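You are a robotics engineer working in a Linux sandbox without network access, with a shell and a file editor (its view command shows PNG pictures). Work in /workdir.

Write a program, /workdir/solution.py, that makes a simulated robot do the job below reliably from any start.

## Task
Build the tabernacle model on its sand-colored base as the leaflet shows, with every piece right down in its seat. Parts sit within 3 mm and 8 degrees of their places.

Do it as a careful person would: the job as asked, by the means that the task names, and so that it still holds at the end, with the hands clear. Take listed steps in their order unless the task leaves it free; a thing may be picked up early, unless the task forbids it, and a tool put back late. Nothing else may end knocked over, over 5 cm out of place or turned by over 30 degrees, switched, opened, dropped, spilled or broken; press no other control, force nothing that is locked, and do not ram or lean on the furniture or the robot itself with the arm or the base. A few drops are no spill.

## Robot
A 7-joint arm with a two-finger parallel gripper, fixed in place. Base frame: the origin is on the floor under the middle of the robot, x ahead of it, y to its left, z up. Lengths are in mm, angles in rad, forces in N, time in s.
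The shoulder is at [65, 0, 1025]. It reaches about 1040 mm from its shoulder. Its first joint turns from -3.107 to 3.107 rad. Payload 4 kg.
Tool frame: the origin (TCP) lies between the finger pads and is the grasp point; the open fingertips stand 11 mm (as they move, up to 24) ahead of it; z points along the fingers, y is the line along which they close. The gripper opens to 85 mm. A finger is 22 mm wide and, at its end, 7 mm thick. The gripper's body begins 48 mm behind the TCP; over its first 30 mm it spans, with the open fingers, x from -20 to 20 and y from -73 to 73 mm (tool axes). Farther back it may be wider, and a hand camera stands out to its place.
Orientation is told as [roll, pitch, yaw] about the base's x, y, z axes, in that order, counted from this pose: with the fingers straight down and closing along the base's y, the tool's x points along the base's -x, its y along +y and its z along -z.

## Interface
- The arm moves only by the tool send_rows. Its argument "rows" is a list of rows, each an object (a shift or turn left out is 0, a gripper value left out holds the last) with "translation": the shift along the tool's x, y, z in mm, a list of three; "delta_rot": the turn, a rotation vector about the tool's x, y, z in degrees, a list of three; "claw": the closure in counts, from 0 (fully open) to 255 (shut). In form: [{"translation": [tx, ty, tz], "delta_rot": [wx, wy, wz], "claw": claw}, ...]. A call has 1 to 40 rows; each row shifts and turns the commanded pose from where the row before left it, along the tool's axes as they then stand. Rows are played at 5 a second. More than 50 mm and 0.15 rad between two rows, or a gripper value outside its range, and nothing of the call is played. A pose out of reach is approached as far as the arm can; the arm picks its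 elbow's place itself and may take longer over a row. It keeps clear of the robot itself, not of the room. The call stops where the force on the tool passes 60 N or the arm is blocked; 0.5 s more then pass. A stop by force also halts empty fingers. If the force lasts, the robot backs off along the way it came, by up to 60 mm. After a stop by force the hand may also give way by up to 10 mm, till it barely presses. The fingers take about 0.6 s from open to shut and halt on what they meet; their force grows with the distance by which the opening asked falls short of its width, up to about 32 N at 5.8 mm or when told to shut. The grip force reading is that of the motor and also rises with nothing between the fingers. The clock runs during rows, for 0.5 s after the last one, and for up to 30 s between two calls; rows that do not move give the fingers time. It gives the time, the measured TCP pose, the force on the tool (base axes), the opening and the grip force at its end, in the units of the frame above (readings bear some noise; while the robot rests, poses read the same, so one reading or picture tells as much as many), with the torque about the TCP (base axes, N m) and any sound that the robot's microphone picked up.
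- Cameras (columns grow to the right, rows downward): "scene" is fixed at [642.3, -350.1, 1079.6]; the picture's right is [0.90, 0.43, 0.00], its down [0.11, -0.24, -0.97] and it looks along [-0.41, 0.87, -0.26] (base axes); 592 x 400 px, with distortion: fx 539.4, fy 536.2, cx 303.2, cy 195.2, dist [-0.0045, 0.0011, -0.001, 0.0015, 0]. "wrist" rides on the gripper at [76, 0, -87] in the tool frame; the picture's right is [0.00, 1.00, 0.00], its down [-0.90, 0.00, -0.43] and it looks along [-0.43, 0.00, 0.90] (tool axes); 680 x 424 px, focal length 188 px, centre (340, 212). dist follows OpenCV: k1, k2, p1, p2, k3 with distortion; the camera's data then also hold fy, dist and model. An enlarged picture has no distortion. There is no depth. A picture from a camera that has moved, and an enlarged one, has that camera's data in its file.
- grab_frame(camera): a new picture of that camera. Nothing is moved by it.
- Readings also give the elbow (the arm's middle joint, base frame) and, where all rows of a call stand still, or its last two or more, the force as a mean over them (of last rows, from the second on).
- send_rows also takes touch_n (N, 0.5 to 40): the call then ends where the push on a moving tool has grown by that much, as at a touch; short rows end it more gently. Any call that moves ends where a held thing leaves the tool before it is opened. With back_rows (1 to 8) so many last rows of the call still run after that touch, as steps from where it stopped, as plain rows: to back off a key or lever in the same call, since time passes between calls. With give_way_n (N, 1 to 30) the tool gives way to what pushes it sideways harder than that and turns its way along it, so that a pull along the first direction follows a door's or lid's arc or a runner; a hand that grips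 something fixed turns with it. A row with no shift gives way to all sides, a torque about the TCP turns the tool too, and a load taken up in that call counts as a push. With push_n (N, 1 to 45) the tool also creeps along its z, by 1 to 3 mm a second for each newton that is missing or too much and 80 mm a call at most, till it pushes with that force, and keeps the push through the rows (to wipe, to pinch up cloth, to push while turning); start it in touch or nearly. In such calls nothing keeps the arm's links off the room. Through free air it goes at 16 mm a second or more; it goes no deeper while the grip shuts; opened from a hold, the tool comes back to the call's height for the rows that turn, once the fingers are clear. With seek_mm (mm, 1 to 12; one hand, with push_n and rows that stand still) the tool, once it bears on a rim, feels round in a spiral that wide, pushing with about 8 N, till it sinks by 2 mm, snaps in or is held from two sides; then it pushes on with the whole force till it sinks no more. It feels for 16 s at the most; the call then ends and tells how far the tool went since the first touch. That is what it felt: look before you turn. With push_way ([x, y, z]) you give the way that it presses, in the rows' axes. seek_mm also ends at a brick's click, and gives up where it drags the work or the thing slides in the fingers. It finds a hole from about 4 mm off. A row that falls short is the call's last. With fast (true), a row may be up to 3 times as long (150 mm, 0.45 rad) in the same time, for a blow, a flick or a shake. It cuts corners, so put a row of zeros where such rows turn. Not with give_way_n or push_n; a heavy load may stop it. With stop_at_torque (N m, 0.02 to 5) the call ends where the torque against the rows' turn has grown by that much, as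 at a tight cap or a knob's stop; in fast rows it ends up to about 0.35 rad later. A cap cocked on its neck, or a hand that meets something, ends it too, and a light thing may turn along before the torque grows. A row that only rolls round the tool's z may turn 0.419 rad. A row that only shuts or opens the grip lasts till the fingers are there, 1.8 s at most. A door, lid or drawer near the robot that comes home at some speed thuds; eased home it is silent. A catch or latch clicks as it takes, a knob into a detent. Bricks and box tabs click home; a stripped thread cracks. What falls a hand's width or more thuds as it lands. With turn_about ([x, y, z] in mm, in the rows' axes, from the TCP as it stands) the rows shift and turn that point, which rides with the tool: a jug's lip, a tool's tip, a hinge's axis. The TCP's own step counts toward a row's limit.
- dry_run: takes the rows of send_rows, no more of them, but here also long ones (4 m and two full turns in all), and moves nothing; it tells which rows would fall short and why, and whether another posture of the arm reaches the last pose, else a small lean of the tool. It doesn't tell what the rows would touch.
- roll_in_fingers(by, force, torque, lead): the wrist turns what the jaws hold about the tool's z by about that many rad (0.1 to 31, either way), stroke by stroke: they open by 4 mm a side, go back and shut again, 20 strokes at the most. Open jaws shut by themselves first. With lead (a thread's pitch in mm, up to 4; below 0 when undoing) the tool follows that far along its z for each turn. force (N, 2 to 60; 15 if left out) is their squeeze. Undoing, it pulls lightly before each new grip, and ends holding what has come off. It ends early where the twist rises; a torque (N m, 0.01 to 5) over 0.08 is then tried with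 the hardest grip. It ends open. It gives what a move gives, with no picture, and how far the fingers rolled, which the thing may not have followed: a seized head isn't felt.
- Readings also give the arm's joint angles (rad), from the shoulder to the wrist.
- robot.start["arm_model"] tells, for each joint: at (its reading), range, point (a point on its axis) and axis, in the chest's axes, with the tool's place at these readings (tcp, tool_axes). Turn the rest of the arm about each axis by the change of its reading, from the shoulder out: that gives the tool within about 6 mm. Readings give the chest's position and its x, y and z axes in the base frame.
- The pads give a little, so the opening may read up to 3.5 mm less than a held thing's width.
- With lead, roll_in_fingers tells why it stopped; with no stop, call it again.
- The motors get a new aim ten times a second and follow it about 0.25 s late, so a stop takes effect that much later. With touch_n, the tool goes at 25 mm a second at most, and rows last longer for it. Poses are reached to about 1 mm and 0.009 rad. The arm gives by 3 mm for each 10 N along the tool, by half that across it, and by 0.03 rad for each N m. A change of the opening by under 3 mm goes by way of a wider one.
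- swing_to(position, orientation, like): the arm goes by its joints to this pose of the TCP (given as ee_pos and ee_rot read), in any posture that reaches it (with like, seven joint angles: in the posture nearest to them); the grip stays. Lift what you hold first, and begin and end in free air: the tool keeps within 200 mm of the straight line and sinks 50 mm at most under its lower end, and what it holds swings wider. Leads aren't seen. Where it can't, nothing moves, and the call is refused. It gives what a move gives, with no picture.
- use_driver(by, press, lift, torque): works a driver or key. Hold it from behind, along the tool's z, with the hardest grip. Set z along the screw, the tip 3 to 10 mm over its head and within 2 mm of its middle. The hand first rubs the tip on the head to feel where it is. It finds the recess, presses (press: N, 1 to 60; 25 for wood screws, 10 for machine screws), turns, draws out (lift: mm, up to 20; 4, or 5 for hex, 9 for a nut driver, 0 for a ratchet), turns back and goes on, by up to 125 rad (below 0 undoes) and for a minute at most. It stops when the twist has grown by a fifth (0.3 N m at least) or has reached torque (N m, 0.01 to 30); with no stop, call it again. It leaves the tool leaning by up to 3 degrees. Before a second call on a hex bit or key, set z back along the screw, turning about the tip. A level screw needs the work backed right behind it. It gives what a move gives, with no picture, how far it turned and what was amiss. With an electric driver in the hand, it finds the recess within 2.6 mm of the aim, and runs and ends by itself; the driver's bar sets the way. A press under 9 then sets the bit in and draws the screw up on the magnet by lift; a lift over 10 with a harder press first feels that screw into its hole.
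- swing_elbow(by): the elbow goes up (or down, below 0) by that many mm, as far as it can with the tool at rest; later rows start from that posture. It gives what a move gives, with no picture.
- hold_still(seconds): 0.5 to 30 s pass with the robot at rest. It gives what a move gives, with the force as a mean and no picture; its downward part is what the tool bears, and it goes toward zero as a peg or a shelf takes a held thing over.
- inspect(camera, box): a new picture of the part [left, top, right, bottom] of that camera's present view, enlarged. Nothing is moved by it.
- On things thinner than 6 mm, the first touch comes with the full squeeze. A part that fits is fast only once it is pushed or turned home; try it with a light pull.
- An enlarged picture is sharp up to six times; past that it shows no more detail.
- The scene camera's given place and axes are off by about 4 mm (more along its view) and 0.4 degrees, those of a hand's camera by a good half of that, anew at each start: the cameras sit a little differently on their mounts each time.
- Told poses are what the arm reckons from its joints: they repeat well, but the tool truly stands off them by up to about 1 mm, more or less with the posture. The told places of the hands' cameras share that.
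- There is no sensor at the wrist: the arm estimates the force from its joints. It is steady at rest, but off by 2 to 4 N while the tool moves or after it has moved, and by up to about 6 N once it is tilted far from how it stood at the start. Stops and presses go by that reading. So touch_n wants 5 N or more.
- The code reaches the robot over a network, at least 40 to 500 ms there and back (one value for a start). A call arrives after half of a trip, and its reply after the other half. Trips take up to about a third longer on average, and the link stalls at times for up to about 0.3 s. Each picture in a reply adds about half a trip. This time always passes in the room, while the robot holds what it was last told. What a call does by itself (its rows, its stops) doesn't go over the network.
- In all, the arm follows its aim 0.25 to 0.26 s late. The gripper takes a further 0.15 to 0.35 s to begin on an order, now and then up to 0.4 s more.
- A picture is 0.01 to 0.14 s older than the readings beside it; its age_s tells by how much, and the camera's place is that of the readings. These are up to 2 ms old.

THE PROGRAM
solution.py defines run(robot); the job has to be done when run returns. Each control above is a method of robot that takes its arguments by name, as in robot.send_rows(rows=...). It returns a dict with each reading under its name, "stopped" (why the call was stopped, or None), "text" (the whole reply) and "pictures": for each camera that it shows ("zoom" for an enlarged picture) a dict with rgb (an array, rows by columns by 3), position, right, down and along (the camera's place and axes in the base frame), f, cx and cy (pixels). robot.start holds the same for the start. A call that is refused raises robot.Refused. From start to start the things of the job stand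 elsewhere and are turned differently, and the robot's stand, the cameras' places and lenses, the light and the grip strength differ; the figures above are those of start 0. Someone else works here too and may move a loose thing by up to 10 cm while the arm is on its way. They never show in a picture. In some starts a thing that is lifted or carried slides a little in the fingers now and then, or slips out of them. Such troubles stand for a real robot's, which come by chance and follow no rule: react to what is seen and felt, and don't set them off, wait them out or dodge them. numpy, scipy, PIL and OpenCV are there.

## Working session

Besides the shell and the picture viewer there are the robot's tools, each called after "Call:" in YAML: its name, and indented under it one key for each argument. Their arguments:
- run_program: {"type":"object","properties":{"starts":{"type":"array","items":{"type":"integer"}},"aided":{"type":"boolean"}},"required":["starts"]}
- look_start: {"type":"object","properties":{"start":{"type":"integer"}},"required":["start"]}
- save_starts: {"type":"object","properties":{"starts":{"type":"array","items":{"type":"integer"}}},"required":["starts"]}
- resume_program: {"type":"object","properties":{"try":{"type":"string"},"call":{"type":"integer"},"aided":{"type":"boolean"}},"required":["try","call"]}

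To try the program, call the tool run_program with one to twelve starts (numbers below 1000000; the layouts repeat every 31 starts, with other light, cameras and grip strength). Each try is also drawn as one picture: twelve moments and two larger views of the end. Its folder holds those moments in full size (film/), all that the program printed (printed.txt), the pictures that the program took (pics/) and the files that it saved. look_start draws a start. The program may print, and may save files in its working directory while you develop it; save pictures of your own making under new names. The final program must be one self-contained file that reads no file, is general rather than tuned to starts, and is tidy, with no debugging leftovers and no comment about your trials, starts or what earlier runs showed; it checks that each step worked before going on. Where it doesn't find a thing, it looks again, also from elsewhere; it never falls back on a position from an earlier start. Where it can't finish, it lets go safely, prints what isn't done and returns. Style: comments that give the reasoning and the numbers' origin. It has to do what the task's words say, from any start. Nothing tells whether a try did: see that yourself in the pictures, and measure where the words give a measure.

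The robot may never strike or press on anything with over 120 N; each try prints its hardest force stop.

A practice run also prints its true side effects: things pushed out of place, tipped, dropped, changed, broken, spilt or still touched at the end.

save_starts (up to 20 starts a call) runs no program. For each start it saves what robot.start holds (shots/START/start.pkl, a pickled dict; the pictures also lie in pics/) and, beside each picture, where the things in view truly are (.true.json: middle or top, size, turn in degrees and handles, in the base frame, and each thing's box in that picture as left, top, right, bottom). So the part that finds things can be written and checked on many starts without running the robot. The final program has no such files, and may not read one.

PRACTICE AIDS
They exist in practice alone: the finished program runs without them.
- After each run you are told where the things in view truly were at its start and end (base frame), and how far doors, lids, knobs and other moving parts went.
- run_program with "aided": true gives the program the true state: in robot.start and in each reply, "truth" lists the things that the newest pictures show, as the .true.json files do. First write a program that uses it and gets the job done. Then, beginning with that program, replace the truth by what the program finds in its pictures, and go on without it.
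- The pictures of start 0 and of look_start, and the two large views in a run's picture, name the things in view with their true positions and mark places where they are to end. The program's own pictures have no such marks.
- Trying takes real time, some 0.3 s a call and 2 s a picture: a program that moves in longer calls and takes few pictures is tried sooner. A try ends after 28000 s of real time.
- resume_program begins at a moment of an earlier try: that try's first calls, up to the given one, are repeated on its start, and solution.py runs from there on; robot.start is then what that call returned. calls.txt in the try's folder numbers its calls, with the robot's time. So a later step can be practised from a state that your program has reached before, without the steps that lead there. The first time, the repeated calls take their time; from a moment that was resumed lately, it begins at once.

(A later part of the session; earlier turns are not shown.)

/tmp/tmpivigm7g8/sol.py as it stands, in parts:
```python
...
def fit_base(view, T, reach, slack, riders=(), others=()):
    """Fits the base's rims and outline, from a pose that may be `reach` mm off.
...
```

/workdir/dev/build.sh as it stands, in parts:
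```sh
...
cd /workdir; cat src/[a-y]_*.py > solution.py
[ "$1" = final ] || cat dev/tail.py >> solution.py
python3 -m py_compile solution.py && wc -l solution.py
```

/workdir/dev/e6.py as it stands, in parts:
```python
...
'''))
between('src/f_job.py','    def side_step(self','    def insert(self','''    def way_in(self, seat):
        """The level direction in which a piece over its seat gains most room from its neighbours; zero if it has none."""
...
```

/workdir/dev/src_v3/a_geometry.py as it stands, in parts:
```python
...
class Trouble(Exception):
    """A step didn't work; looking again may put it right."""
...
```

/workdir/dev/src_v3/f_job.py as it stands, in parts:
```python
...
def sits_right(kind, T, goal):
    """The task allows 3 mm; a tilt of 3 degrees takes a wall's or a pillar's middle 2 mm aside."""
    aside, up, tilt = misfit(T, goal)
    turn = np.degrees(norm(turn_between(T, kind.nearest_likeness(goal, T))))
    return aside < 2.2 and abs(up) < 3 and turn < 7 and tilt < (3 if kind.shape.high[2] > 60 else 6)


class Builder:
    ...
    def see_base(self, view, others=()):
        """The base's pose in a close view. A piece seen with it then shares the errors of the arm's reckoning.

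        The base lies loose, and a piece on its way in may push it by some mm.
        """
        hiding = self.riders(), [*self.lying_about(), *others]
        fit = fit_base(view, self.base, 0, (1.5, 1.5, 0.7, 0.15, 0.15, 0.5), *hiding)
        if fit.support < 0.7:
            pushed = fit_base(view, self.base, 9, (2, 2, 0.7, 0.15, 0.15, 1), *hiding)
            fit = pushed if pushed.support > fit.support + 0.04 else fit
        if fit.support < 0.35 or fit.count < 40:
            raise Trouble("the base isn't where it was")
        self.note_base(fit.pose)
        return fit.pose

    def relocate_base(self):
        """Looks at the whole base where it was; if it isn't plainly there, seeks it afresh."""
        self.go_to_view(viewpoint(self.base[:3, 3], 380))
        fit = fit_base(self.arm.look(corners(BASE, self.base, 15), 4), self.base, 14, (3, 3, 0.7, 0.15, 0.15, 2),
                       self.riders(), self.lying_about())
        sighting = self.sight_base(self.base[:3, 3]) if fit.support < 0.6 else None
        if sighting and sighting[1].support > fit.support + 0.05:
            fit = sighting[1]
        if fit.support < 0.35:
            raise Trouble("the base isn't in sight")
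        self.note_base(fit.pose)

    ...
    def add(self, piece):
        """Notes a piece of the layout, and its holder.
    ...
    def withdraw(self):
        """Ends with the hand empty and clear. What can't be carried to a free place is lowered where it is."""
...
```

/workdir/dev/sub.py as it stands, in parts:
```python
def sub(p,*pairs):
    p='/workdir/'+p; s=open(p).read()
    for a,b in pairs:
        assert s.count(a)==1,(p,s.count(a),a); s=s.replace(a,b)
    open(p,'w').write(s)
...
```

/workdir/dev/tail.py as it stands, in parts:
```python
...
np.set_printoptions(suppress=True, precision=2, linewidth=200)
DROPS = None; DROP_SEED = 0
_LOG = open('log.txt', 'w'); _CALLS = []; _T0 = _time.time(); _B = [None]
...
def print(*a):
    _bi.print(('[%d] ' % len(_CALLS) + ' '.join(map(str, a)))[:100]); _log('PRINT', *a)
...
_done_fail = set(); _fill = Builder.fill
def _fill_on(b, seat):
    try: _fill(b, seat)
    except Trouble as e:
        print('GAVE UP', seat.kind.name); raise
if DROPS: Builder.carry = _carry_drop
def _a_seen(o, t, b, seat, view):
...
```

```bash
cd /workdir && cat > dev/e8.py <<'EOF'
from sub import *
sub('src/f_job.py',
("""        fit = fit_base(view, self.base, 0, (1.5, 1.5, 0.7, 0.15, 0.15, 0.5), *hiding)
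        if fit.support < 0.7:
""","""        fit = fit_base(view, self.base, 0, (1.5, 1.5, 0.7, 0.15, 0.15, 0.5), *hiding)
        if fit.count < 40:      # the hand and the pieces hide nearly all of it
            return fit.pose if fit.support > 0.7 else self.base
        if fit.support < 0.7:
"""),
("        if fit.support < 0.35 or fit.count < 40:\n","        if fit.support < 0.35:\n"),
('''    """The task allows 3 mm; a tilt of 3 degrees takes a wall's or a pillar's middle 2 mm aside."""''',
'''    """The task allows 3 mm; a tilt of 3 degrees takes a wall's or a pillar's middle 2 mm aside.

    Nothing can be lower than its seat, so a few mm that way are the camera's error.
    """'''),
("abs(up) < 3 and","-6 < up < 3 and"))
sub('dev/tail.py',
("""    try: _fill(b, seat)
    except Trouble as e:
        print('GAVE UP', seat.kind.name); raise
if DROPS: Builder.carry = _carry_drop""",
"""    try:
        if any(s in _done_fail for s in seat.on): raise Trouble('x')
        _fill(b, seat)
    except Trouble as e:
        print('GAVE UP', seat.kind.name); _done_fail.add(seat)
        b.withdraw()
if DROPS: Builder.carry = _carry_drop; Builder.fill = _fill_on; Builder.review = lambda b: []"""),
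("DROPS = None;","DROPS = lambda kind: 0.35;"))
EOF
cd dev && python e8.py && cd .. && dev/build.sh && cat dev/t_regrasp.py dev/state.py; cat src/a_geometry.py | sed -n 60,231p
```

```text
2250 solution.py
from state import *
name=sys.argv[1]; rng=np.random.default_rng(1); done=set()
for i,s in enumerate(leaflet_order()):
    k=s.kind
    if k.name in done or k is SCREEN: continue
    done.add(k.name); b=state(name,i); s=b.seats[i]; p=min((p for p in b.loose if p.kind is k),key=lambda p:norm(p.pose[:2,3]-SHOULDER[:2])); b.loose.remove(p)
    around=b.surroundings(); place=next(free_places(b.base[:3,3],around,1))
    t=time.time(); n=len(holds_of(k)); print(k.name,n,'holds t%.1f'%(time.time()-t),len(list(stages_for(k,b.base[:3,3],around))),'stages',[(d.round(1).tolist(),round(a)) for d,a in k.undersides],flush=True)
    down=[d for d,a in k.undersides if d[2]>-.99][0]
    T=pose(turn=Z*rng.uniform(0,6.3))@pose(turn=turn_onto(down,-Z))@pose(-k.shape.middle); T=shifted(T,(*place,740-lowest([(k.shape,T)])+(1 if k.shape.pitch else 0)))
    for m in range(4):
        if plan_transfer(k,T,b.goal(s),around): print('   direct'); break
        t=time.time(); pl=plan_regrasp(k,T,b.goal(s),around)
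        if pl is None: print('   none t%.0f'%(time.time()-t)); break
        g=pl.grip; print('   cost %.1f w%g slants %.0f %.0f'%(pl.cost,g.width,*[180-tilt_of(g.tool_for(P)) for P in (pl.start,pl.goal)]),'up',pl.start[2,:3],pl.goal[2,:3],'gcost %.1f t%.0f'%(g.cost,time.time()-t),flush=True); T=pl.goal
from load import *
KINDS={s.kind.name:s.kind for s in leaflet_order()}
def state(name,upto=0):
    r=Run(name)
    class R: start={}
    b=Builder(R()); b.base=r.base; first=None
    for m in re.finditer(r'\[(\d+)\] FOUND (.*?) \[(.*?)\] (\S+)',r.log.split('PLAN')[0]):
        k=KINDS[m.group(2)]; b.add(Piece(k,pose([float(x) for x in m.group(3).split()],Z*rad(float(m.group(4)))),k.laid_out)); first=first or int(m.group(1))
    n=max(i for i in r.file if i<first and r.calls[i-1][1]['box'][2]-r.calls[i-1][1]['box'][0]>670)
    b.table=map_table(r.view(n),b.things(),b.table_z)
    for s in b.seats[:upto]: do(b,s)
    return b
def do(b,s):
    p=min((p for p in b.loose if p.kind is s.kind),key=lambda p:norm(p.pose[:2,3]-SHOULDER[:2])); b.loose.remove(p); b.seated[s]=s.pose
def relief_image(b,routes=(),pts=()):
    around=b.surroundings(); r=Relief(around,b.base[:3,3],0); im=cv2.applyColorMap((r.heights*2.5).clip(0,255).astype(np.uint8),cv2.COLORMAP_VIRIDIS)[...,::-1].copy()
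    g=r.origin+r.cell*np.moveaxis(np.indices(r.heights.shape),0,-1); im[around.table.inset(g)<0]=30
    im=cv2.resize(im,None,fx=2,fy=2,interpolation=0)
    px=lambda q:tuple(int(x) for x in (2*(q[:2]-r.origin)/r.cell)[::-1])
    for p in routes:
        for q in p: cv2.circle(im,px(q),1,(255,int(np.clip(255-3*(q[2]-b.table_z-19),0,255)),0),-1)
    for q in pts: cv2.circle(im,px(q),6,(255,255,255),1)
    return im[200:800,200:800][::-1,::-1]


def turn_onto(a, b):
    """The shortest rotation vector that takes direction a to direction b."""
    axis = np.cross(a, b)
    return unit(axis if norm(axis) > 1e-6 else Y) * np.arctan2(norm(axis), a @ b)


def tilt_of(T):
    return np.degrees(np.arccos(np.clip(T[2, 2], -1, 1)))


def heading(T):
    return np.arctan2(T[1, 0], T[0, 0])


def wrapped(angle):
    return (angle + np.pi) % (2 * np.pi) - np.pi


def unit(v):
    return v / np.maximum(norm(v, axis=-1, keepdims=True), 1e-9)


def thinned(points, spacing):
    return points[np.unique(np.round(points / spacing), axis=0, return_index=True)[1]]


# --------------------------------------------------------------------------------------------------------- shapes

ROOM_ENOUGH = 12.0      # gaps wider than this are all the same


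class Solid:
    """The convex hull of some points, with its faces and with sample points along its edges."""

    def __init__(self, points, plain=True, spacing=1.5):
        self.plain = plain      # of the piece's main colour
        hull = ConvexHull(points)
        self.corners, self.volume = hull.points[hull.vertices], hull.volume
        self.planes = np.unique(hull.equations.round(5) + 0.0, axis=0)
        edges = []
        for i, (face, neighbours) in enumerate(zip(hull.simplices, hull.neighbors)):
            for k, j in enumerate(neighbours):
                n1, n2 = hull.equations[i, :3], hull.equations[j, :3]
                if j > i and n1 @ n2 < 0.9999:
                    a, b = hull.points[np.delete(face, k)]
                    count = max(1, round(norm(b - a) / spacing))
                    edges += [(a + (b - a) * (s + 0.5) / count, unit(b - a), n1, n2) for s in range(count)]
        self.edges = np.array(edges)

    def depth(self, points):
        """How far points lie outside the solid; below zero inside."""
        return (points @ self.planes[:, :3].T + self.planes[:, 3]).max(axis=1)

    def hides(self, points, eye):
        """Which lines of sight from the points to the eye pass through the solid."""
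        out = points @ self.planes[:, :3].T + self.planes[:, 3] + 0.02
        rate = (self.planes[:, :3] @ eye + self.planes[:, 3] + 0.02) - out
        with np.errstate(divide='ignore', invalid='ignore'):
            cut = -out / rate
        enters = np.where(rate < 0, cut, 0).max(axis=1)
        leaves = np.where(rate >= 0, cut, 1).min(axis=1)
        return np.maximum(enters, 0) < np.minimum(leaves, 1)


def span(s):
    return (-s / 2, s / 2) if np.isscalar(s) else s


def box(x, y, z, plain=True, spacing=1.5):
    """Each extent is a (from, to) pair, or a size centred on zero."""
    return Solid(list(itertools.product(span(x), span(y), span(z))), plain, spacing)


def lathe(profile, at=(0, 0), plain=True):
    """A solid of revolution about the vertical through `at`, from (diameter, height) pairs."""
    sides = 24 if max(profile)[0] > 8 else 12
    angles = np.arange(sides) * 2 * np.pi / sides
    grow = 1 / np.cos(np.pi / sides) ** 0.7      # so that the polygon's mean radius is the circle's
    return Solid([(at[0] + grow * d / 2 * np.cos(a), at[1] + grow * d / 2 * np.sin(a), z)
                  for d, z in profile for a in angles], plain)


def outline(shape, at, z, spacing=2.0):
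    """Edge samples of a flat rectangle (two sizes) or circle (a diameter), running anticlockwise."""
    if np.isscalar(shape):
        angles = np.linspace(0, 2 * np.pi, max(10, round(np.pi * shape / spacing)), endpoint=False)
        points = [(shape / 2 * np.array([np.cos(a), np.sin(a), 0]), (-np.sin(a), np.cos(a), 0)) for a in angles]
    else:
        corners = np.array([(1, 1, 0), (-1, 1, 0), (-1, -1, 0), (1, -1, 0)]) * (*shape, 0) / 2
        points = []
        for a, b in zip(corners, np.roll(corners, -1, axis=0)):
            count = max(2, round(norm(b - a) / spacing))
            points += [(a + (b - a) * (s + 1) / (count + 1), unit(b - a)) for s in range(count)]
    return np.array([(p + (*at, z), t, Z, Z) for p, t in points])


class Shape:
    """Solids, with marks on them (painted fields, mouths of holes) and creases, which show by their shade alone.

    pitch is given where the looks repeat along the length.
    """

    def __init__(self, colour, solids, marks=(), only_marks=False, creases=(), pitch=0.0):
        self.colour, self.solids, self.pitch = colour, solids, pitch
        edges = [*creases, *marks]
        for solid in [] if only_marks else solids:
            free = np.ones(len(solid.edges), bool)
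            for other in solids:
                if other is not solid:
                    free &= other.depth(solid.edges[:, 0]) > 0.05
            edges.append(solid.edges[free])
        self.points, self.tangents, self.n1, self.n2 = np.concatenate(edges).transpose(1, 0, 2)
        self.dark = np.arange(len(self.points)) < sum(map(len, creases))
        bend = (self.n1 * self.n2).sum(axis=1)
        # The facets of round things show only on their outline.
        self.sharp = (bend > 0.9999) | ((bend < 0.6) & (not only_marks))
        self.corners = np.concatenate([s.corners for s in solids])
        self.low, self.high = self.corners.min(axis=0), self.corners.max(axis=0)
        self.middle = (self.low + self.high) / 2
        self.radius = norm(self.corners - self.middle, axis=1).max()

    def above(self, z):
        """What shows of the shape when it stands in a hole this deep."""
        solids = [Solid(np.maximum(s.corners, (-np.inf, -np.inf, z)), s.plain) if s.corners[:, 2].min() < z else s
                  for s in self.solids if s.corners[:, 2].max() > z + 0.1]
        part = Shape(self.colour, solids, pitch=self.pitch)
        for name in ('points', 'tangents', 'n1', 'n2', 'sharp', 'dark'):
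            setattr(part, name, getattr(self, name)[self.points[:, 2] > z - 0.01])
        return part

    def undersides(self):
        """The directions, in the shape's axes, that can point down at rest; each with the angle at which it tips."""
        mass_centre = np.average([s.corners.mean(axis=0) for s in self.solids], 0, [s.volume for s in self.solids])
        planes = Solid(self.corners, spacing=10).planes
        # The weight bears on that face of the hull which a plumb line from the centre of mass meets first.
        nearness = planes[:, :3] / -(planes[:, :3] @ mass_centre + planes[:, 3])[:, None]
        tipping = [np.arcsin(unit(near - nearness[planes[:, :3] @ n < 0.9999]) @ n).min()
                   for n, near in zip(planes[:, :3], nearness)]
        return [(n, angle) for n, angle in zip(planes[:, :3], np.degrees(tipping)) if angle > 2]

    def hides(self, points, eye):
        hidden = np.zeros(len(points), bool)
        ray = unit(points - eye)
        near = norm(np.cross(self.middle - eye, ray), axis=1) < self.radius
        if near.any():
            hidden[near] = np.any([s.hides(points[near], eye) for s in self.solids], axis=0)
        return hidden

    def distance(self, points):
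        """From the shape to the nearest of these points, up to ROOM_ENOUGH."""
        near = points[np.all((points > self.low - ROOM_ENOUGH) & (points < self.high + ROOM_ENOUGH), axis=1)]
        return min(ROOM_ENOUGH, *[s.depth(near).min() for s in self.solids]) if len(near) else ROOM_ENOUGH

    def edges_seen_from(self, eye):
        sight = unit(eye - self.points)
        f1, f2 = (self.n1 * sight).sum(axis=1), (self.n2 * sight).sum(axis=1)
        index = np.flatnonzero(((f1 > 0) != (f2 > 0)) | ((f1 > 0) & self.sharp))
        return index[~self.hides(self.points[index], eye)]


def gap(movers, things):
    """The least room between two sets of (shape, pose) pairs; below zero if they overlap."""
    least = ROOM_ENOUGH
    for (a, A), (b, B) in itertools.product(movers, things):
        if norm(apply(A, a.middle) - apply(B, b.middle)) < a.radius + b.radius + least:
            b_in_a = inverse(A) @ B
            least = min(least, a.distance(apply(b_in_a, b.points)), b.distance(apply(inverse(b_in_a), a.points)))
    return least
```

Call:
run_program:
  starts: [1,3,5,6,12,13,14,15]
  aided: true

```text
start 1: the program ran to its end; ended at 1989 s after 764 calls; force stops 0; side effects: none; picture: runs/018_start1/film.png
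truly, at the start (base frame, mm): tabernacle base middle [443.0, 508.0, 749.0], turned -49.0 degrees; long wall middle [214.0, 654.0, 784.0], turned -46.0 degrees; long wall middle [244.0, 684.0, 784.0], turned -46.0 degrees; long wall middle [274.0, 713.0, 784.0], turned -46.0 degrees; long wall middle [304.0, 743.0, 784.0], turned -46.0 degrees; short wall middle [184.0, 625.0, 784.0], turned -46.0 degrees; pillar middle [594.0, 306.0, 786.0], turned -44.0 degrees; pillar middle [625.0, 338.0, 786.0], turned -44.0 degrees; veil middle [124.0, 566.0, 776.0], turned -46.0 degrees; pillar middle [655.0, 369.0, 786.0], turned -44.0 degrees; pillar middle [686.0, 401.0, 786.0], turned -44.0 degrees; door screen middle [154.0, 596.0, 776.0], turned -46.0 degrees; ark chest middle [257.0, 464.0, 755.0], turned -48.0 degrees; winged ark cover middle [433.0, 357.0, 755.0], turned -146.0 degrees; incense altar middle [451.0, 310.0, 760.0], turned -112.0 degrees; bronze altar middle [497.0, 198.0, 758.0], turned 21.0 degrees
truly, at the end (base frame, mm): tabernacle base middle [443.0, 508.0, 749.0], turned -49.0 degrees; long wall middle [409.0, 616.0, 786.0], turned -48.0 degrees; long wall middle [477.0, 539.0, 786.0], turned -49.0 degrees; long wall middle [340.0, 555.0, 786.0], turned 131.0 degrees; long wall middle [408.0, 478.0, 786.0], turned -48.0 degrees; short wall middle [345.0, 619.0, 786.0], turned -139.0 degrees; pillar middle [410.0, 588.0, 788.0], turned -16.0 degrees; pillar middle [367.0, 550.0, 788.0], turned -24.0 degrees; veil middle [389.0, 570.0, 794.0], turned 41.0 degrees; pillar middle [492.0, 496.0, 788.0], turned -43.0 degrees; pillar middle [449.0, 458.0, 788.0], turned 9.0 degrees; door screen middle [470.0, 478.0, 794.0], turned -139.0 degrees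; ark chest middle [366.0, 595.0, 763.0], turned -49.0 degrees; winged ark cover middle [366.0, 595.0, 787.0], turned 132.0 degrees; incense altar middle [409.0, 548.0, 768.0], turned -139.0 degrees; bronze altar middle [532.0, 407.0, 766.0], turned 42.0 degrees
[143] incense altar: injected drop
[209] pillar: injected drop
[293] veil: injected drop
[371] bronze altar: injected drop
solution.py:199: RuntimeWarning: invalid value encountered in arcsin
  tipping = [np.arcsin(unit(near - nearness[planes[:, :3] @ n < 0.9999]) @ n).min()
[418] laver foot: injected drop
[438] laver foot: the arm didn't arrive (stopped in row 23: the held thing left the tool; the comman
[451] laver foot: there is no way to grip it
[464] laver foot: there is no way to grip it
[477] laver foot: there is no way to grip it
[490] laver foot: there is no way to grip it
[503] laver foot: there is no way to grip it
[516] laver foot: there is no way to grip it
[529] laver foot: there is no way to grip it
[542] laver foot: there is no way to grip it
[555] laver foot: there is no way to grip it
[568] laver foot: there is no way to grip it
[581] laver foot: there is no way to grip it
[594] laver foot: there is no way to grip it
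[594] GAVE UP laver foot
[596] GAVE UP laver basin
[649] long wall: injected drop
[726] long wall: injected drop
seated 17 calls 764 real 3119 cpu 606

start 3: the program ran to its end; ended at 7669 s after 2819 calls; force stops 0; side effects: none; picture: runs/018_start3/film.png
truly, at the start (base frame, mm): tabernacle base middle [452.0, 477.0, 749.0], turned -43.0 degrees; long wall middle [214.0, 622.0, 784.0], turned -52.0 degrees; long wall middle [247.0, 648.0, 784.0], turned -52.0 degrees; long wall middle [281.0, 673.0, 784.0], turned -52.0 degrees; long wall middle [314.0, 699.0, 784.0], turned -52.0 degrees; short wall middle [181.0, 597.0, 784.0], turned -52.0 degrees; pillar middle [588.0, 270.0, 786.0], turned -47.0 degrees; pillar middle [620.0, 300.0, 786.0], turned -47.0 degrees; veil middle [114.0, 546.0, 776.0], turned -52.0 degrees; pillar middle [652.0, 330.0, 786.0], turned -47.0 degrees; pillar middle [683.0, 360.0, 786.0], turned -47.0 degrees; door screen middle [147.0, 571.0, 776.0], turned -52.0 degrees; ark chest middle [186.0, 438.0, 755.0], turned 104.0 degrees; winged ark cover middle [278.0, 368.0, 755.0], turned -163.0 degrees; incense altar middle [493.0, 178.0, 760.0], turned 48.0 degrees; bronze altar middle [382.0, 379.0, 758.0], turned -132.0 degrees
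truly, at the end (base frame, mm): tabernacle base middle [452.0, 477.0, 749.0], turned -43.0 degrees; long wall middle [408.0, 581.0, 786.0], turned -43.0 degrees; long wall middle [242.0, 477.0, 743.0], turned -48.0 degrees; long wall middle [482.0, 512.0, 786.0], turned -43.0 degrees; long wall middle [345.0, 514.0, 786.0], turned -43.0 degrees; short wall middle [343.0, 578.0, 786.0], turned -133.0 degrees; pillar middle [284.0, 276.0, 746.0], turned -137.0 degrees; pillar middle [620.0, 300.0, 786.0], turned -47.0 degrees; veil middle [114.0, 546.0, 776.0], turned -52.0 degrees; pillar middle [652.0, 330.0, 786.0], turned -47.0 degrees; pillar middle [683.0, 360.0, 786.0], turned -47.0 degrees; door screen middle [147.0, 571.0, 776.0], turned -52.0 degrees; ark chest middle [367.0, 556.0, 763.0], turned 137.0 degrees; winged ark cover middle [366.0, 556.0, 787.0], turned 137.0 degrees; incense altar middle [412.0, 512.0, 769.0], turned 47.0 degrees; bronze altar middle [551.0, 386.0, 766.0], turned -133.0 degrees
_to was refused: it found no way there; nothing moved
[2111] pillar: swing_to was refused: it found no way there; nothing moved
[2120] pillar: swing_to was refused: it found no way there; nothing moved
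[2129] pillar: swing_to was refused: it found no way there; nothing moved
[2138] pillar: swing_to was refused: it found no way there; nothing moved
[2147] pillar: swing_to was refused: it found no way there; nothing moved
[2156] pillar: swing_to was refused: it found no way there; nothing moved
[2165] pillar: swing_to was refused: it found no way there; nothing moved
[2174] pillar: swing_to was refused: it found no way there; nothing moved
[2174] GAVE UP pillar
[2181] pillar: swing_to was refused: it found no way there; nothing moved
[2190] pillar: swing_to was refused: it found no way there; nothing moved
[2199] pillar: swing_to was refused: it found no way there; nothing moved
[2208] pillar: swing_to was refused: it found no way there; nothing moved
[2217] pillar: swing_to was refused: it found no way there; nothing moved
[2226] pillar: swing_to was refused: it found no way there; nothing moved
[2235] pillar: swing_to was refused: it found no way there; nothing moved
[2244] pillar: swing_to was refused: it found no way there; nothing moved
[2253] pillar: swing_to was refused: it found no way there; nothing moved
[2262] pillar: swing_to was refused: it found no way there; nothing moved
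[2271] pillar: swing_to was refused: it found no way there; nothing moved
[2280] pillar: swing_to was refused: it found no way there; nothing moved
[2289] pillar: swing_to was refused: it found no way there; nothing moved
[2298] pillar: swing_to was refused: it found no way there; nothing moved
[2298] GAVE UP pillar
[2300] GAVE UP veil
[2302] GAVE UP door screen
[2432] long wall: injected drop
[2489] long wall: there is no way to grip it
[2505] long wall: there is no way to grip it
[2528] long wall: there is no way to grip it
[2551] long wall: there is no way to grip it
[2574] long wall: there is no way to grip it
[2597] long wall: there is no way to grip it
[2613] long wall: there is no way to grip it
[2629] long wall: there is no way to grip it
[2652] long wall: there is no way to grip it
[2675] long wall: there is no way to grip it
[2698] long wall: there is no way to grip it
[2721] long wall: there is no way to grip it
[2737] long wall: there is no way to grip it
[2760] long wall: there is no way to grip it
[2760] GAVE UP long wall
seated 11 calls 2764 real 8471 cpu 2099

start 5: the program ran to its end; ended at 3569 s after 1280 calls; force stops 0; side effects: none; picture: runs/018_start5/film.png
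truly, at the start (base frame, mm): tabernacle base middle [445.0, 343.0, 749.0], turned -48.0 degrees; long wall middle [240.0, 548.0, 784.0], turned -43.0 degrees; long wall middle [269.0, 579.0, 784.0], turned -43.0 degrees; long wall middle [298.0, 609.0, 784.0], turned -43.0 degrees; long wall middle [326.0, 640.0, 784.0], turned -43.0 degrees; short wall middle [211.0, 518.0, 784.0], turned -43.0 degrees; pillar middle [569.0, 127.0, 786.0], turned -55.0 degrees; pillar middle [605.0, 152.0, 786.0], turned -55.0 degrees; veil middle [153.0, 456.0, 776.0], turned -43.0 degrees; pillar middle [641.0, 178.0, 786.0], turned -55.0 degrees; pillar middle [677.0, 203.0, 786.0], turned -55.0 degrees; door screen middle [182.0, 487.0, 776.0], turned -43.0 degrees; ark chest middle [190.0, 319.0, 755.0], turned 2.0 degrees; winged ark cover middle [324.0, 281.0, 755.0], turned 9.0 degrees; incense altar middle [307.0, 172.0, 760.0], turned 152.0 degrees; bronze altar middle [431.0, 145.0, 758.0], turned -156.0 degrees
truly, at the end (base frame, mm): tabernacle base middle [445.0, 342.0, 749.0], turned -48.0 degrees; long wall middle [433.0, 509.0, 743.0], turned -51.0 degrees; long wall middle [410.0, 450.0, 786.0], turned -48.0 degrees; long wall middle [502.0, 431.0, 743.0], turned -46.0 degrees; long wall middle [478.0, 374.0, 786.0], turned -48.0 degrees; short wall middle [345.0, 453.0, 786.0], turned -138.0 degrees; pillar middle [411.0, 423.0, 788.0], turned -74.0 degrees; pillar middle [368.0, 384.0, 788.0], turned -39.0 degrees; veil middle [390.0, 404.0, 794.0], turned -137.0 degrees; pillar middle [494.0, 331.0, 788.0], turned -42.0 degrees; pillar middle [451.0, 292.0, 788.0], turned 169.0 degrees; door screen middle [418.0, 210.0, 769.0], turned -138.0 degrees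; ark chest middle [367.0, 429.0, 763.0], turned -48.0 degrees; winged ark cover middle [367.0, 429.0, 787.0], turned -48.0 degrees; incense altar middle [410.0, 382.0, 768.0], turned -138.0 degrees; bronze altar middle [535.0, 243.0, 766.0], turned -138.0 degrees
ng: invalid value encountered in arcsin
  tipping = [np.arcsin(unit(near - nearness[planes[:, :3] @ n < 0.9999]) @ n).min()
[237] pillar: injected drop
[294] veil: injected drop
[364] door screen: injected drop
[373] door screen: swing_to was refused: it found no way there; nothing moved
[386] door screen: there is no way to grip it
[399] door screen: there is no way to grip it
[412] door screen: there is no way to grip it
[425] door screen: there is no way to grip it
[438] door screen: there is no way to grip it
[451] door screen: there is no way to grip it
[464] door screen: there is no way to grip it
[477] door screen: there is no way to grip it
[490] door screen: there is no way to grip it
[503] door screen: there is no way to grip it
[516] door screen: there is no way to grip it
[529] door screen: there is no way to grip it
[529] GAVE UP door screen
[535] bronze altar: the arm didn't arrive (stopped in row 10: the force on the tool changed by as mu
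[589] laver basin: injected drop
[671] long wall: injected drop
[716] long wall: injected drop
[751] long wall: there is no way to grip it
[767] long wall: there is no way to grip it
[780] long wall: there is no way to grip it
[793] long wall: there is no way to grip it
[809] long wall: there is no way to grip it
[822] long wall: there is no way to grip it
[838] long wall: there is no way to grip it
[854] long wall: there is no way to grip it
[870] long wall: there is no way to grip it
[887] long wall: the arm didn't arrive (stopped in row 3: the force on the tool changed by as much a
[912] long wall: it isn't where it was
[925] long wall: there is no way to grip it
[941] long wall: there is no way to grip it
[957] long wall: there is no way to grip it
[957] GAVE UP long wall
[998] long wall: there is no way to grip it
[1011] long wall: there is no way to grip it
[1027] long wall: there is no way to grip it
[1057] long wall: there is no way to grip it
[1100] long wall: there is no way to grip it
[1116] long wall: there is no way to grip it
[1155] long wall: there is no way to grip it
[1175] long wall: the arm didn't arrive (stopped in row 2: the force on the tool changed by as much 
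[1200] long wall: it isn't where it was
[1213] long wall: there is no way to grip it
[1229] long wall: there is no way to grip it
[1242] long wall: there is no way to grip it
[1262] long wall: there is no way to grip it
[1275] long wall: there is no way to grip it
[1275] GAVE UP long wall
seated 16 calls 1279 real 4790 cpu 1261

start 6: the program ran to its end; ended at 3464 s after 1245 calls; force stops 0; side effects: none; picture: runs/018_start6/film.png
truly, at the start (base frame, mm): tabernacle base middle [377.0, 551.0, 749.0], turned -48.0 degrees; long wall middle [150.0, 712.0, 784.0], turned -38.0 degrees; long wall middle [176.0, 746.0, 784.0], turned -38.0 degrees; long wall middle [202.0, 779.0, 784.0], turned -38.0 degrees; long wall middle [227.0, 812.0, 784.0], turned -38.0 degrees; short wall middle [125.0, 679.0, 784.0], turned -38.0 degrees; pillar middle [490.0, 359.0, 786.0], turned -53.0 degrees; pillar middle [525.0, 385.0, 786.0], turned -53.0 degrees; veil middle [73.0, 612.0, 776.0], turned -38.0 degrees; pillar middle [560.0, 412.0, 786.0], turned -53.0 degrees; pillar middle [595.0, 439.0, 786.0], turned -53.0 degrees; door screen middle [99.0, 646.0, 776.0], turned -38.0 degrees; ark chest middle [230.0, 398.0, 755.0], turned 38.0 degrees; winged ark cover middle [226.0, 518.0, 755.0], turned 126.0 degrees; incense altar middle [157.0, 493.0, 760.0], turned -60.0 degrees; bronze altar middle [355.0, 363.0, 758.0], turned 129.0 degrees
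truly, at the end (base frame, mm): tabernacle base middle [377.0, 551.0, 749.0], turned -48.0 degrees; long wall middle [343.0, 659.0, 786.0], turned -48.0 degrees; long wall middle [411.0, 582.0, 786.0], turned -48.0 degrees; long wall middle [274.0, 598.0, 786.0], turned 132.0 degrees; long wall middle [208.0, 442.0, 743.0], turned -45.0 degrees; short wall middle [279.0, 662.0, 786.0], turned -139.0 degrees; pillar middle [345.0, 632.0, 788.0], turned -67.0 degrees; pillar middle [301.0, 593.0, 788.0], turned -37.0 degrees; veil middle [323.0, 612.0, 794.0], turned -139.0 degrees; pillar middle [426.0, 539.0, 788.0], turned -41.0 degrees; pillar middle [383.0, 501.0, 788.0], turned -83.0 degrees; door screen middle [405.0, 521.0, 794.0], turned -138.0 degrees; ark chest middle [264.0, 318.0, 756.0], turned 38.0 degrees; winged ark cover middle [226.0, 518.0, 755.0], turned 126.0 degrees; incense altar middle [209.0, 551.0, 748.0], turned -55.0 degrees; bronze altar middle [466.0, 451.0, 766.0], turned 132.0 degrees
[152] ark chest: swing_to was refused: it found no way there; nothing moved
[168] ark chest: swing_to was refused: it found no way there; nothing moved
[184] ark chest: swing_to was refused: it found no way there; nothing moved
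[200] ark chest: swing_to was refused: it found no way there; nothing moved
[216] ark chest: swing_to was refused: it found no way there; nothing moved
[232] ark chest: swing_to was refused: it found no way there; nothing moved
[232] GAVE UP ark chest
[234] GAVE UP ark cover
[247] lampstand: injected drop
solution.py:199: RuntimeWarning: invalid value encountered in arcsin
  tipping = [np.arcsin(unit(near - nearness[planes[:, :3] @ n < 0.9999]) @ n).min()
[281] lampstand: the arm didn't arrive (stopped in row 2: the arm was blocked (upper arm on somethin
[380] incense altar: injected drop
[393] incense altar: there is no way to grip it
[406] incense altar: there is no way to grip it
[419] incense altar: there is no way to grip it
[432] incense altar: there is no way to grip it
[445] incense altar: there is no way to grip it
[458] incense altar: there is no way to grip it
[471] incense altar: there is no way to grip it
[484] incense altar: there is no way to grip it
[497] incense altar: there is no way to grip it
[510] incense altar: there is no way to grip it
[523] incense altar: there is no way to grip it
[536] incense altar: there is no way to grip it
[549] incense altar: there is no way to grip it
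[549] GAVE UP incense altar
[623] pillar: injected drop
[651] pillar: the arm didn't arrive (it fell short)
[749] laver foot: injected drop
[816] short wall: injected drop
[871] short wall: the arm didn't arrive (it fell short)
[955] long wall: injected drop
[974] long wall: the arm didn't arrive (it fell short)
[1013] long wall: injected drop
[1037] long wall: the arm didn't arrive (stopped in row 2: the held thing left the tool; the command
[1053] long wall: there is no way to grip it
[1069] long wall: there is no way to grip it
[1085] long wall: there is no way to grip it
[1101] long wall: there is no way to grip it
[1117] long wall: there is no way to grip it
[1133] long wall: there is no way to grip it
[1149] long wall: there is no way to grip it
[1165] long wall: there is no way to grip it
[1181] long wall: there is no way to grip it
[1197] long wall: there is no way to grip it
[1213] long wall: there is no way to grip it
[1229] long wall: there is no way to grip it
[1229] GAVE UP long wall
seated 15 calls 1233 real 4476 cpu 1006

start 12: the program ran to its end; ended at 2394 s after 957 calls; force stops 0; side effects: none; picture: runs/018_start12/film.png
truly, at the start (base frame, mm): tabernacle base middle [398.0, 368.0, 749.0], turned -45.0 degrees; long wall middle [160.0, 508.0, 784.0], turned -41.0 degrees; long wall middle [188.0, 540.0, 784.0], turned -41.0 degrees; long wall middle [215.0, 572.0, 784.0], turned -41.0 degrees; long wall middle [242.0, 604.0, 784.0], turned -41.0 degrees; short wall middle [133.0, 476.0, 784.0], turned -41.0 degrees; pillar middle [564.0, 200.0, 786.0], turned -34.0 degrees; pillar middle [588.0, 237.0, 786.0], turned -34.0 degrees; veil middle [78.0, 413.0, 776.0], turned -41.0 degrees; pillar middle [613.0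, 273.0, 786.0], turned -34.0 degrees; pillar middle [637.0, 310.0, 786.0], turned -34.0 degrees; door screen middle [106.0, 444.0, 776.0], turned -41.0 degrees; ark chest middle [379.0, 210.0, 755.0], turned 31.0 degrees; winged ark cover middle [245.0, 341.0, 755.0], turned -85.0 degrees; incense altar middle [230.0, 287.0, 760.0], turned -32.0 degrees; bronze altar middle [538.0, 104.0, 758.0], turned 33.0 degrees
truly, at the end (base frame, mm): tabernacle base middle [398.0, 368.0, 749.0], turned -45.0 degrees; long wall middle [357.0, 474.0, 786.0], turned -45.0 degrees; long wall middle [430.0, 402.0, 786.0], turned -45.0 degrees; long wall middle [292.0, 409.0, 786.0], turned -45.0 degrees; long wall middle [365.0, 336.0, 786.0], turned -45.0 degrees; short wall middle [217.0, 361.0, 779.0], turned 122.0 degrees; pillar middle [360.0, 447.0, 788.0], turned -52.0 degrees; pillar middle [319.0, 406.0, 788.0], turned 144.0 degrees; veil middle [340.0, 427.0, 794.0], turned 45.0 degrees; pillar middle [447.0, 360.0, 788.0], turned -28.0 degrees; pillar middle [406.0, 319.0, 788.0], turned -75.0 degrees; door screen middle [427.0, 339.0, 794.0], turned -135.0 degrees; ark chest middle [316.0, 451.0, 763.0], turned -45.0 degrees; winged ark cover middle [316.0, 451.0, 787.0], turned -45.0 degrees; incense altar middle [360.0, 406.0, 768.0], turned 45.0 degrees; bronze altar middle [492.0, 274.0, 766.0], turned 45.0 degrees
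[76] ark chest: swing_to was refused: it found no way there; nothing moved
[176] ark chest: the arm didn't arrive (stopped in row 15: the held thing left the tool; the command
[341] pillar: injected drop
[398] pillar: injected drop
[463] veil: injected drop
[546] laver foot: injected drop
[555] laver foot: swing_to was refused: it found no way there; nothing moved
[564] laver foot: swing_to was refused: it found no way there; nothing moved
[573] laver foot: swing_to was refused: it found no way there; nothing moved
[582] laver foot: swing_to was refused: it found no way there; nothing moved
[591] laver foot: swing_to was refused: it found no way there; nothing moved
[600] laver foot: swing_to was refused: it found no way there; nothing moved
[609] laver foot: swing_to was refused: it found no way there; nothing moved
[618] laver foot: swing_to was refused: it found no way there; nothing moved
[627] laver foot: swing_to was refused: it found no way there; nothing moved
[636] laver foot: swing_to was refused: it found no way there; nothing moved
[645] laver foot: swing_to was refused: it found no way there; nothing moved
[654] laver foot: swing_to was refused: it found no way there; nothing moved
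[663] laver foot: swing_to was refused: it found no way there; nothing moved
[663] GAVE UP laver foot
[665] GAVE UP laver basin
[677] short wall: injected drop
[686] short wall: swing_to was refused: it found no way there; nothing moved
[695] short wall: swing_to was refused: it found no way there; nothing moved
[704] short wall: swing_to was refused: it found no way there; nothing moved
[713] short wall: swing_to was refused: it found no way there; nothing moved
[722] short wall: swing_to was refused: it found no way there; nothing moved
[731] short wall: swing_to was refused: it found no way there; nothing moved
[740] short wall: swing_to was refused: it found no way there; nothing moved
[749] short wall: swing_to was refused: it found no way there; nothing moved
[758] short wall: swing_to was refused: it found no way there; nothing moved
[767] short wall: swing_to was refused: it found no way there; nothing moved
[776] short wall: swing_to was refused: it found no way there; nothing moved
[785] short wall: swing_to was refused: it found no way there; nothing moved
[794] short wall: swing_to was refused: it found no way there; nothing moved
[794] GAVE UP short wall
[806] long wall: injected drop
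[891] long wall: injected drop
seated 16 calls 930 real 3389 cpu 573

start 13: the program ran to its end; ended at 2028 s after 845 calls; force stops 0; side effects: none; picture: runs/018_start13/film.png
truly, at the start (base frame, mm): tabernacle base middle [449.0, 443.0, 749.0], turned -38.0 degrees; long wall middle [211.0, 584.0, 784.0], turned -45.0 degrees; long wall middle [241.0, 614.0, 784.0], turned -45.0 degrees; long wall middle [270.0, 644.0, 784.0], turned -45.0 degrees; long wall middle [300.0, 673.0, 784.0], turned -45.0 degrees; short wall middle [181.0, 555.0, 784.0], turned -45.0 degrees; pillar middle [573.0, 198.0, 786.0], turned -45.0 degrees; pillar middle [604.0, 229.0, 786.0], turned -45.0 degrees; veil middle [122.0, 495.0, 776.0], turned -45.0 degrees; pillar middle [635.0, 260.0, 786.0], turned -45.0 degrees; pillar middle [667.0, 290.0, 786.0], turned -45.0 degrees; door screen middle [152.0, 525.0, 776.0], turned -45.0 degrees; ark chest middle [177.0, 399.0, 755.0], turned 116.0 degrees; winged ark cover middle [82.0, 443.0, 755.0], turned -129.0 degrees; incense altar middle [410.0, 313.0, 760.0], turned -118.0 degrees; bronze altar middle [454.0, 257.0, 758.0], turned 48.0 degrees
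truly, at the end (base frame, mm): tabernacle base middle [449.0, 443.0, 749.0], turned -38.0 degrees; long wall middle [396.0, 543.0, 786.0], turned -38.0 degrees; long wall middle [477.0, 481.0, 786.0], turned -38.0 degrees; long wall middle [340.0, 470.0, 786.0], turned -38.0 degrees; long wall middle [421.0, 408.0, 786.0], turned -38.0 degrees; short wall middle [331.0, 534.0, 786.0], turned -128.0 degrees; pillar middle [402.0, 516.0, 788.0], turned -136.0 degrees; pillar middle [449.0, 337.0, 746.0], turned -133.0 degrees; veil middle [385.0, 494.0, 794.0], turned 53.0 degrees; pillar middle [367.0, 471.0, 788.0], turned -32.0 degrees; pillar middle [499.0, 441.0, 788.0], turned -46.0 degrees; door screen middle [152.0, 525.0, 776.0], turned -45.0 degrees; ark chest middle [358.0, 514.0, 763.0], turned 142.0 degrees; winged ark cover middle [358.0, 515.0, 787.0], turned -38.0 degrees; incense altar middle [407.0, 476.0, 768.0], turned -128.0 degrees; bronze altar middle [556.0, 362.0, 766.0], turned 52.0 degrees
[59] ark cover: injected drop
[107] ark cover: the arm didn't arrive (it fell short)
[147] lampstand: the arm didn't arrive (it fell short)
solution.py:199: RuntimeWarning: invalid value encountered in arcsin
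  tipping = [np.arcsin(unit(near - nearness[planes[:, :3] @ n < 0.9999]) @ n).min()
[209] incense altar: injected drop
[325] pillar: injected drop
[382] pillar: injected drop
[437] pillar: there is no way to grip it
[450] pillar: there is no way to grip it
[463] pillar: there is no way to grip it
[476] pillar: there is no way to grip it
[489] pillar: there is no way to grip it
[512] pillar: injected drop
[525] pillar: there is no way to grip it
[538] pillar: there is no way to grip it
[551] pillar: there is no way to grip it
[564] pillar: there is no way to grip it
[577] pillar: there is no way to grip it
[590] pillar: there is no way to grip it
[603] pillar: there is no way to grip it
[616] pillar: there is no way to grip it
[616] GAVE UP pillar
[628] veil: injected drop
[674] GAVE UP door screen
seated 17 calls 845 real 2992 cpu 568

start 14: the program ran to its end; ended at 1641 s after 655 calls; force stops 0; side effects: none; picture: runs/018_start14/film.png
truly, at the start (base frame, mm): tabernacle base middle [437.0, 426.0, 749.0], turned -52.0 degrees; long wall middle [242.0, 608.0, 784.0], turned -50.0 degrees; long wall middle [274.0, 635.0, 784.0], turned -50.0 degrees; long wall middle [306.0, 662.0, 784.0], turned -50.0 degrees; long wall middle [338.0, 689.0, 784.0], turned -50.0 degrees; short wall middle [210.0, 581.0, 784.0], turned -50.0 degrees; pillar middle [627.0, 290.0, 786.0], turned -61.0 degrees; pillar middle [666.0, 311.0, 786.0], turned -61.0 degrees; veil middle [146.0, 526.0, 776.0], turned -50.0 degrees; pillar middle [704.0, 332.0, 786.0], turned -61.0 degrees; pillar middle [742.0, 354.0, 786.0], turned -61.0 degrees; door screen middle [178.0, 553.0, 776.0], turned -50.0 degrees; ark chest middle [286.0, 356.0, 755.0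], turned 57.0 degrees; winged ark cover middle [358.0, 227.0, 755.0], turned -148.0 degrees; incense altar middle [111.0, 487.0, 760.0], turned -174.0 degrees; bronze altar middle [483.0, 142.0, 758.0], turned 109.0 degrees
truly, at the end (base frame, mm): tabernacle base middle [437.0, 426.0, 749.0], turned -52.0 degrees; long wall middle [410.0, 535.0, 786.0], turned -52.0 degrees; long wall middle [473.0, 455.0, 786.0], turned -52.0 degrees; long wall middle [337.0, 478.0, 786.0], turned -52.0 degrees; long wall middle [400.0, 398.0, 786.0], turned -52.0 degrees; short wall middle [345.0, 542.0, 786.0], turned -142.0 degrees; pillar middle [409.0, 508.0, 788.0], turned -97.0 degrees; pillar middle [364.0, 472.0, 788.0], turned -13.0 degrees; veil middle [126.0, 549.0, 777.0], turned 80.0 degrees; pillar middle [486.0, 411.0, 788.0], turned -51.0 degrees; pillar middle [440.0, 375.0, 788.0], turned 40.0 degrees; door screen middle [463.0, 394.0, 794.0], turned -142.0 degrees; ark chest middle [366.0, 517.0, 763.0], turned -52.0 degrees; winged ark cover middle [366.0, 517.0, 787.0], turned 129.0 degrees; incense altar middle [405.0, 468.0, 768.0], turned 128.0 degrees; bronze altar middle [521.0, 320.0, 766.0], turned 129.0 degrees
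[200] pillar: injected drop
[270] veil: injected drop
[283] veil: there is no way to grip it
[296] veil: there is no way to grip it
[309] veil: there is no way to grip it
[322] veil: there is no way to grip it
[335] veil: there is no way to grip it
[348] veil: there is no way to grip it
[361] veil: there is no way to grip it
[374] veil: there is no way to grip it
[387] veil: there is no way to grip it
[400] veil: there is no way to grip it
[413] veil: there is no way to grip it
[426] veil: there is no way to grip it
[439] veil: there is no way to grip it
[439] GAVE UP veil
[617] long wall: injected drop
seated 18 calls 655 real 2554 cpu 498

start 15: the program ran to its end; ended at 8470 s after 3137 calls; force stops 1, the hardest at 60 N; side effects: none; picture: runs/018_start15/film.png
truly, at the start (base frame, mm): tabernacle base middle [474.0, 486.0, 749.0], turned -51.0 degrees; long wall middle [198.0, 580.0, 784.0], turned -45.0 degrees; long wall middle [228.0, 610.0, 784.0], turned -45.0 degrees; long wall middle [257.0, 639.0, 784.0], turned -45.0 degrees; long wall middle [287.0, 669.0, 784.0], turned -45.0 degrees; short wall middle [168.0, 551.0, 784.0], turned -45.0 degrees; pillar middle [624.0, 313.0, 786.0], turned -53.0 degrees; pillar middle [659.0, 339.0, 786.0], turned -53.0 degrees; veil middle [108.0, 492.0, 776.0], turned -45.0 degrees; pillar middle [694.0, 366.0, 786.0], turned -53.0 degrees; pillar middle [729.0, 393.0, 786.0], turned -53.0 degrees; door screen middle [138.0, 521.0, 776.0], turned -45.0 degrees; ark chest middle [239.0, 388.0, 755.0], turned 3.0 degrees; winged ark cover middle [372.0, 408.0, 755.0], turned -133.0 degrees; incense altar middle [519.0, 144.0, 760.0], turned 140.0 degrees; bronze altar middle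 [490.0, 287.0, 758.0], turned -144.0 degrees
truly, at the end (base frame, mm): tabernacle base middle [474.0, 486.0, 749.0], turned -51.0 degrees; long wall middle [446.0, 595.0, 786.0], turned 129.0 degrees; long wall middle [510.0, 515.0, 786.0], turned 129.0 degrees; long wall middle [374.0, 537.0, 786.0], turned -51.0 degrees; long wall middle [372.0, 647.0, 760.0], turned -120.0 degrees; short wall middle [177.0, 530.0, 784.0], turned -50.0 degrees; pillar middle [445.0, 568.0, 788.0], turned -41.0 degrees; pillar middle [522.0, 472.0, 788.0], turned -62.0 degrees; veil middle [423.0, 551.0, 794.0], turned 39.0 degrees; pillar middle [478.0, 435.0, 788.0], turned -53.0 degrees; pillar middle [400.0, 532.0, 788.0], turned -27.0 degrees; door screen middle [500.0, 454.0, 794.0], turned -142.0 degrees; ark chest middle [402.0, 576.0, 763.0], turned -51.0 degrees; winged ark cover middle [402.0, 576.0, 787.0], turned 129.0 degrees; incense altar middle [441.0, 527.0, 768.0], turned -142.0 degrees; bronze altar middle [558.0, 381.0, 766.0], turned -141.0 degrees
: it isn't in sight
[1202] laver basin: it isn't in sight
[1316] laver basin: it isn't in sight
[1423] laver basin: it isn't in sight
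[1537] laver basin: it isn't in sight
[1658] laver basin: it isn't in sight
[1772] laver basin: it isn't in sight
[1893] laver basin: it isn't in sight
[2007] laver basin: it isn't in sight
[2128] laver basin: it isn't in sight
[2128] GAVE UP laver basin
[2140] short wall: injected drop
[2159] short wall: the fingers closed to 0.0 mm instead of 78
[2165] short wall: it isn't where it was
[2182] short wall: the arm didn't arrive (stopped in row 13: the force on the tool changed by as muc
[2188] short wall: it isn't where it was
[2205] short wall: the arm didn't arrive (stopped in row 13: the force on the tool changed by as muc
[2211] short wall: it isn't where it was
[2228] short wall: the arm didn't arrive (stopped in row 13: the force on the tool changed by as muc
[2236] short wall: the arm didn't arrive (stopped in row 13: the force on the tool changed by as muc
[2242] short wall: it isn't where it was
[2259] short wall: the arm didn't arrive (stopped in row 11: the force on the tool changed by as muc
[2269] short wall: the fingers closed to 0.0 mm instead of 78
[2278] short wall: the arm didn't arrive (stopped in row 12: the force on the tool changed by as muc
[2288] short wall: the fingers closed to 0.0 mm instead of 78
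[2288] GAVE UP short wall
[2317] long wall: injected drop
[2397] long wall: it won't go down into its seat
[2593] long wall: the arm didn't arrive (stopped in row 10: the force on the tool changed by as much
[2739] long wall: the arm didn't arrive (stopped in row 10: the force on the tool changed by as much
[2790] long wall: injected drop
[2806] long wall: there is no way to grip it
[2861] long wall: it isn't where it was
[2911] long wall: there is no way to grip it
[2927] long wall: there is no way to grip it
[2943] long wall: there is no way to grip it
[2959] long wall: there is no way to grip it
[2975] long wall: there is no way to grip it
[2991] long wall: there is no way to grip it
[3014] long wall: there is no way to grip it
[3030] long wall: there is no way to grip it
[3046] long wall: there is no way to grip it
[3062] long wall: there is no way to grip it
[3078] long wall: there is no way to grip it
[3101] long wall: there is no way to grip it
[3117] long wall: there is no way to grip it
[3133] long wall: there is no way to grip it
[3133] GAVE UP long wall
seated 16 calls 3137 real 10054 cpu 2580
```

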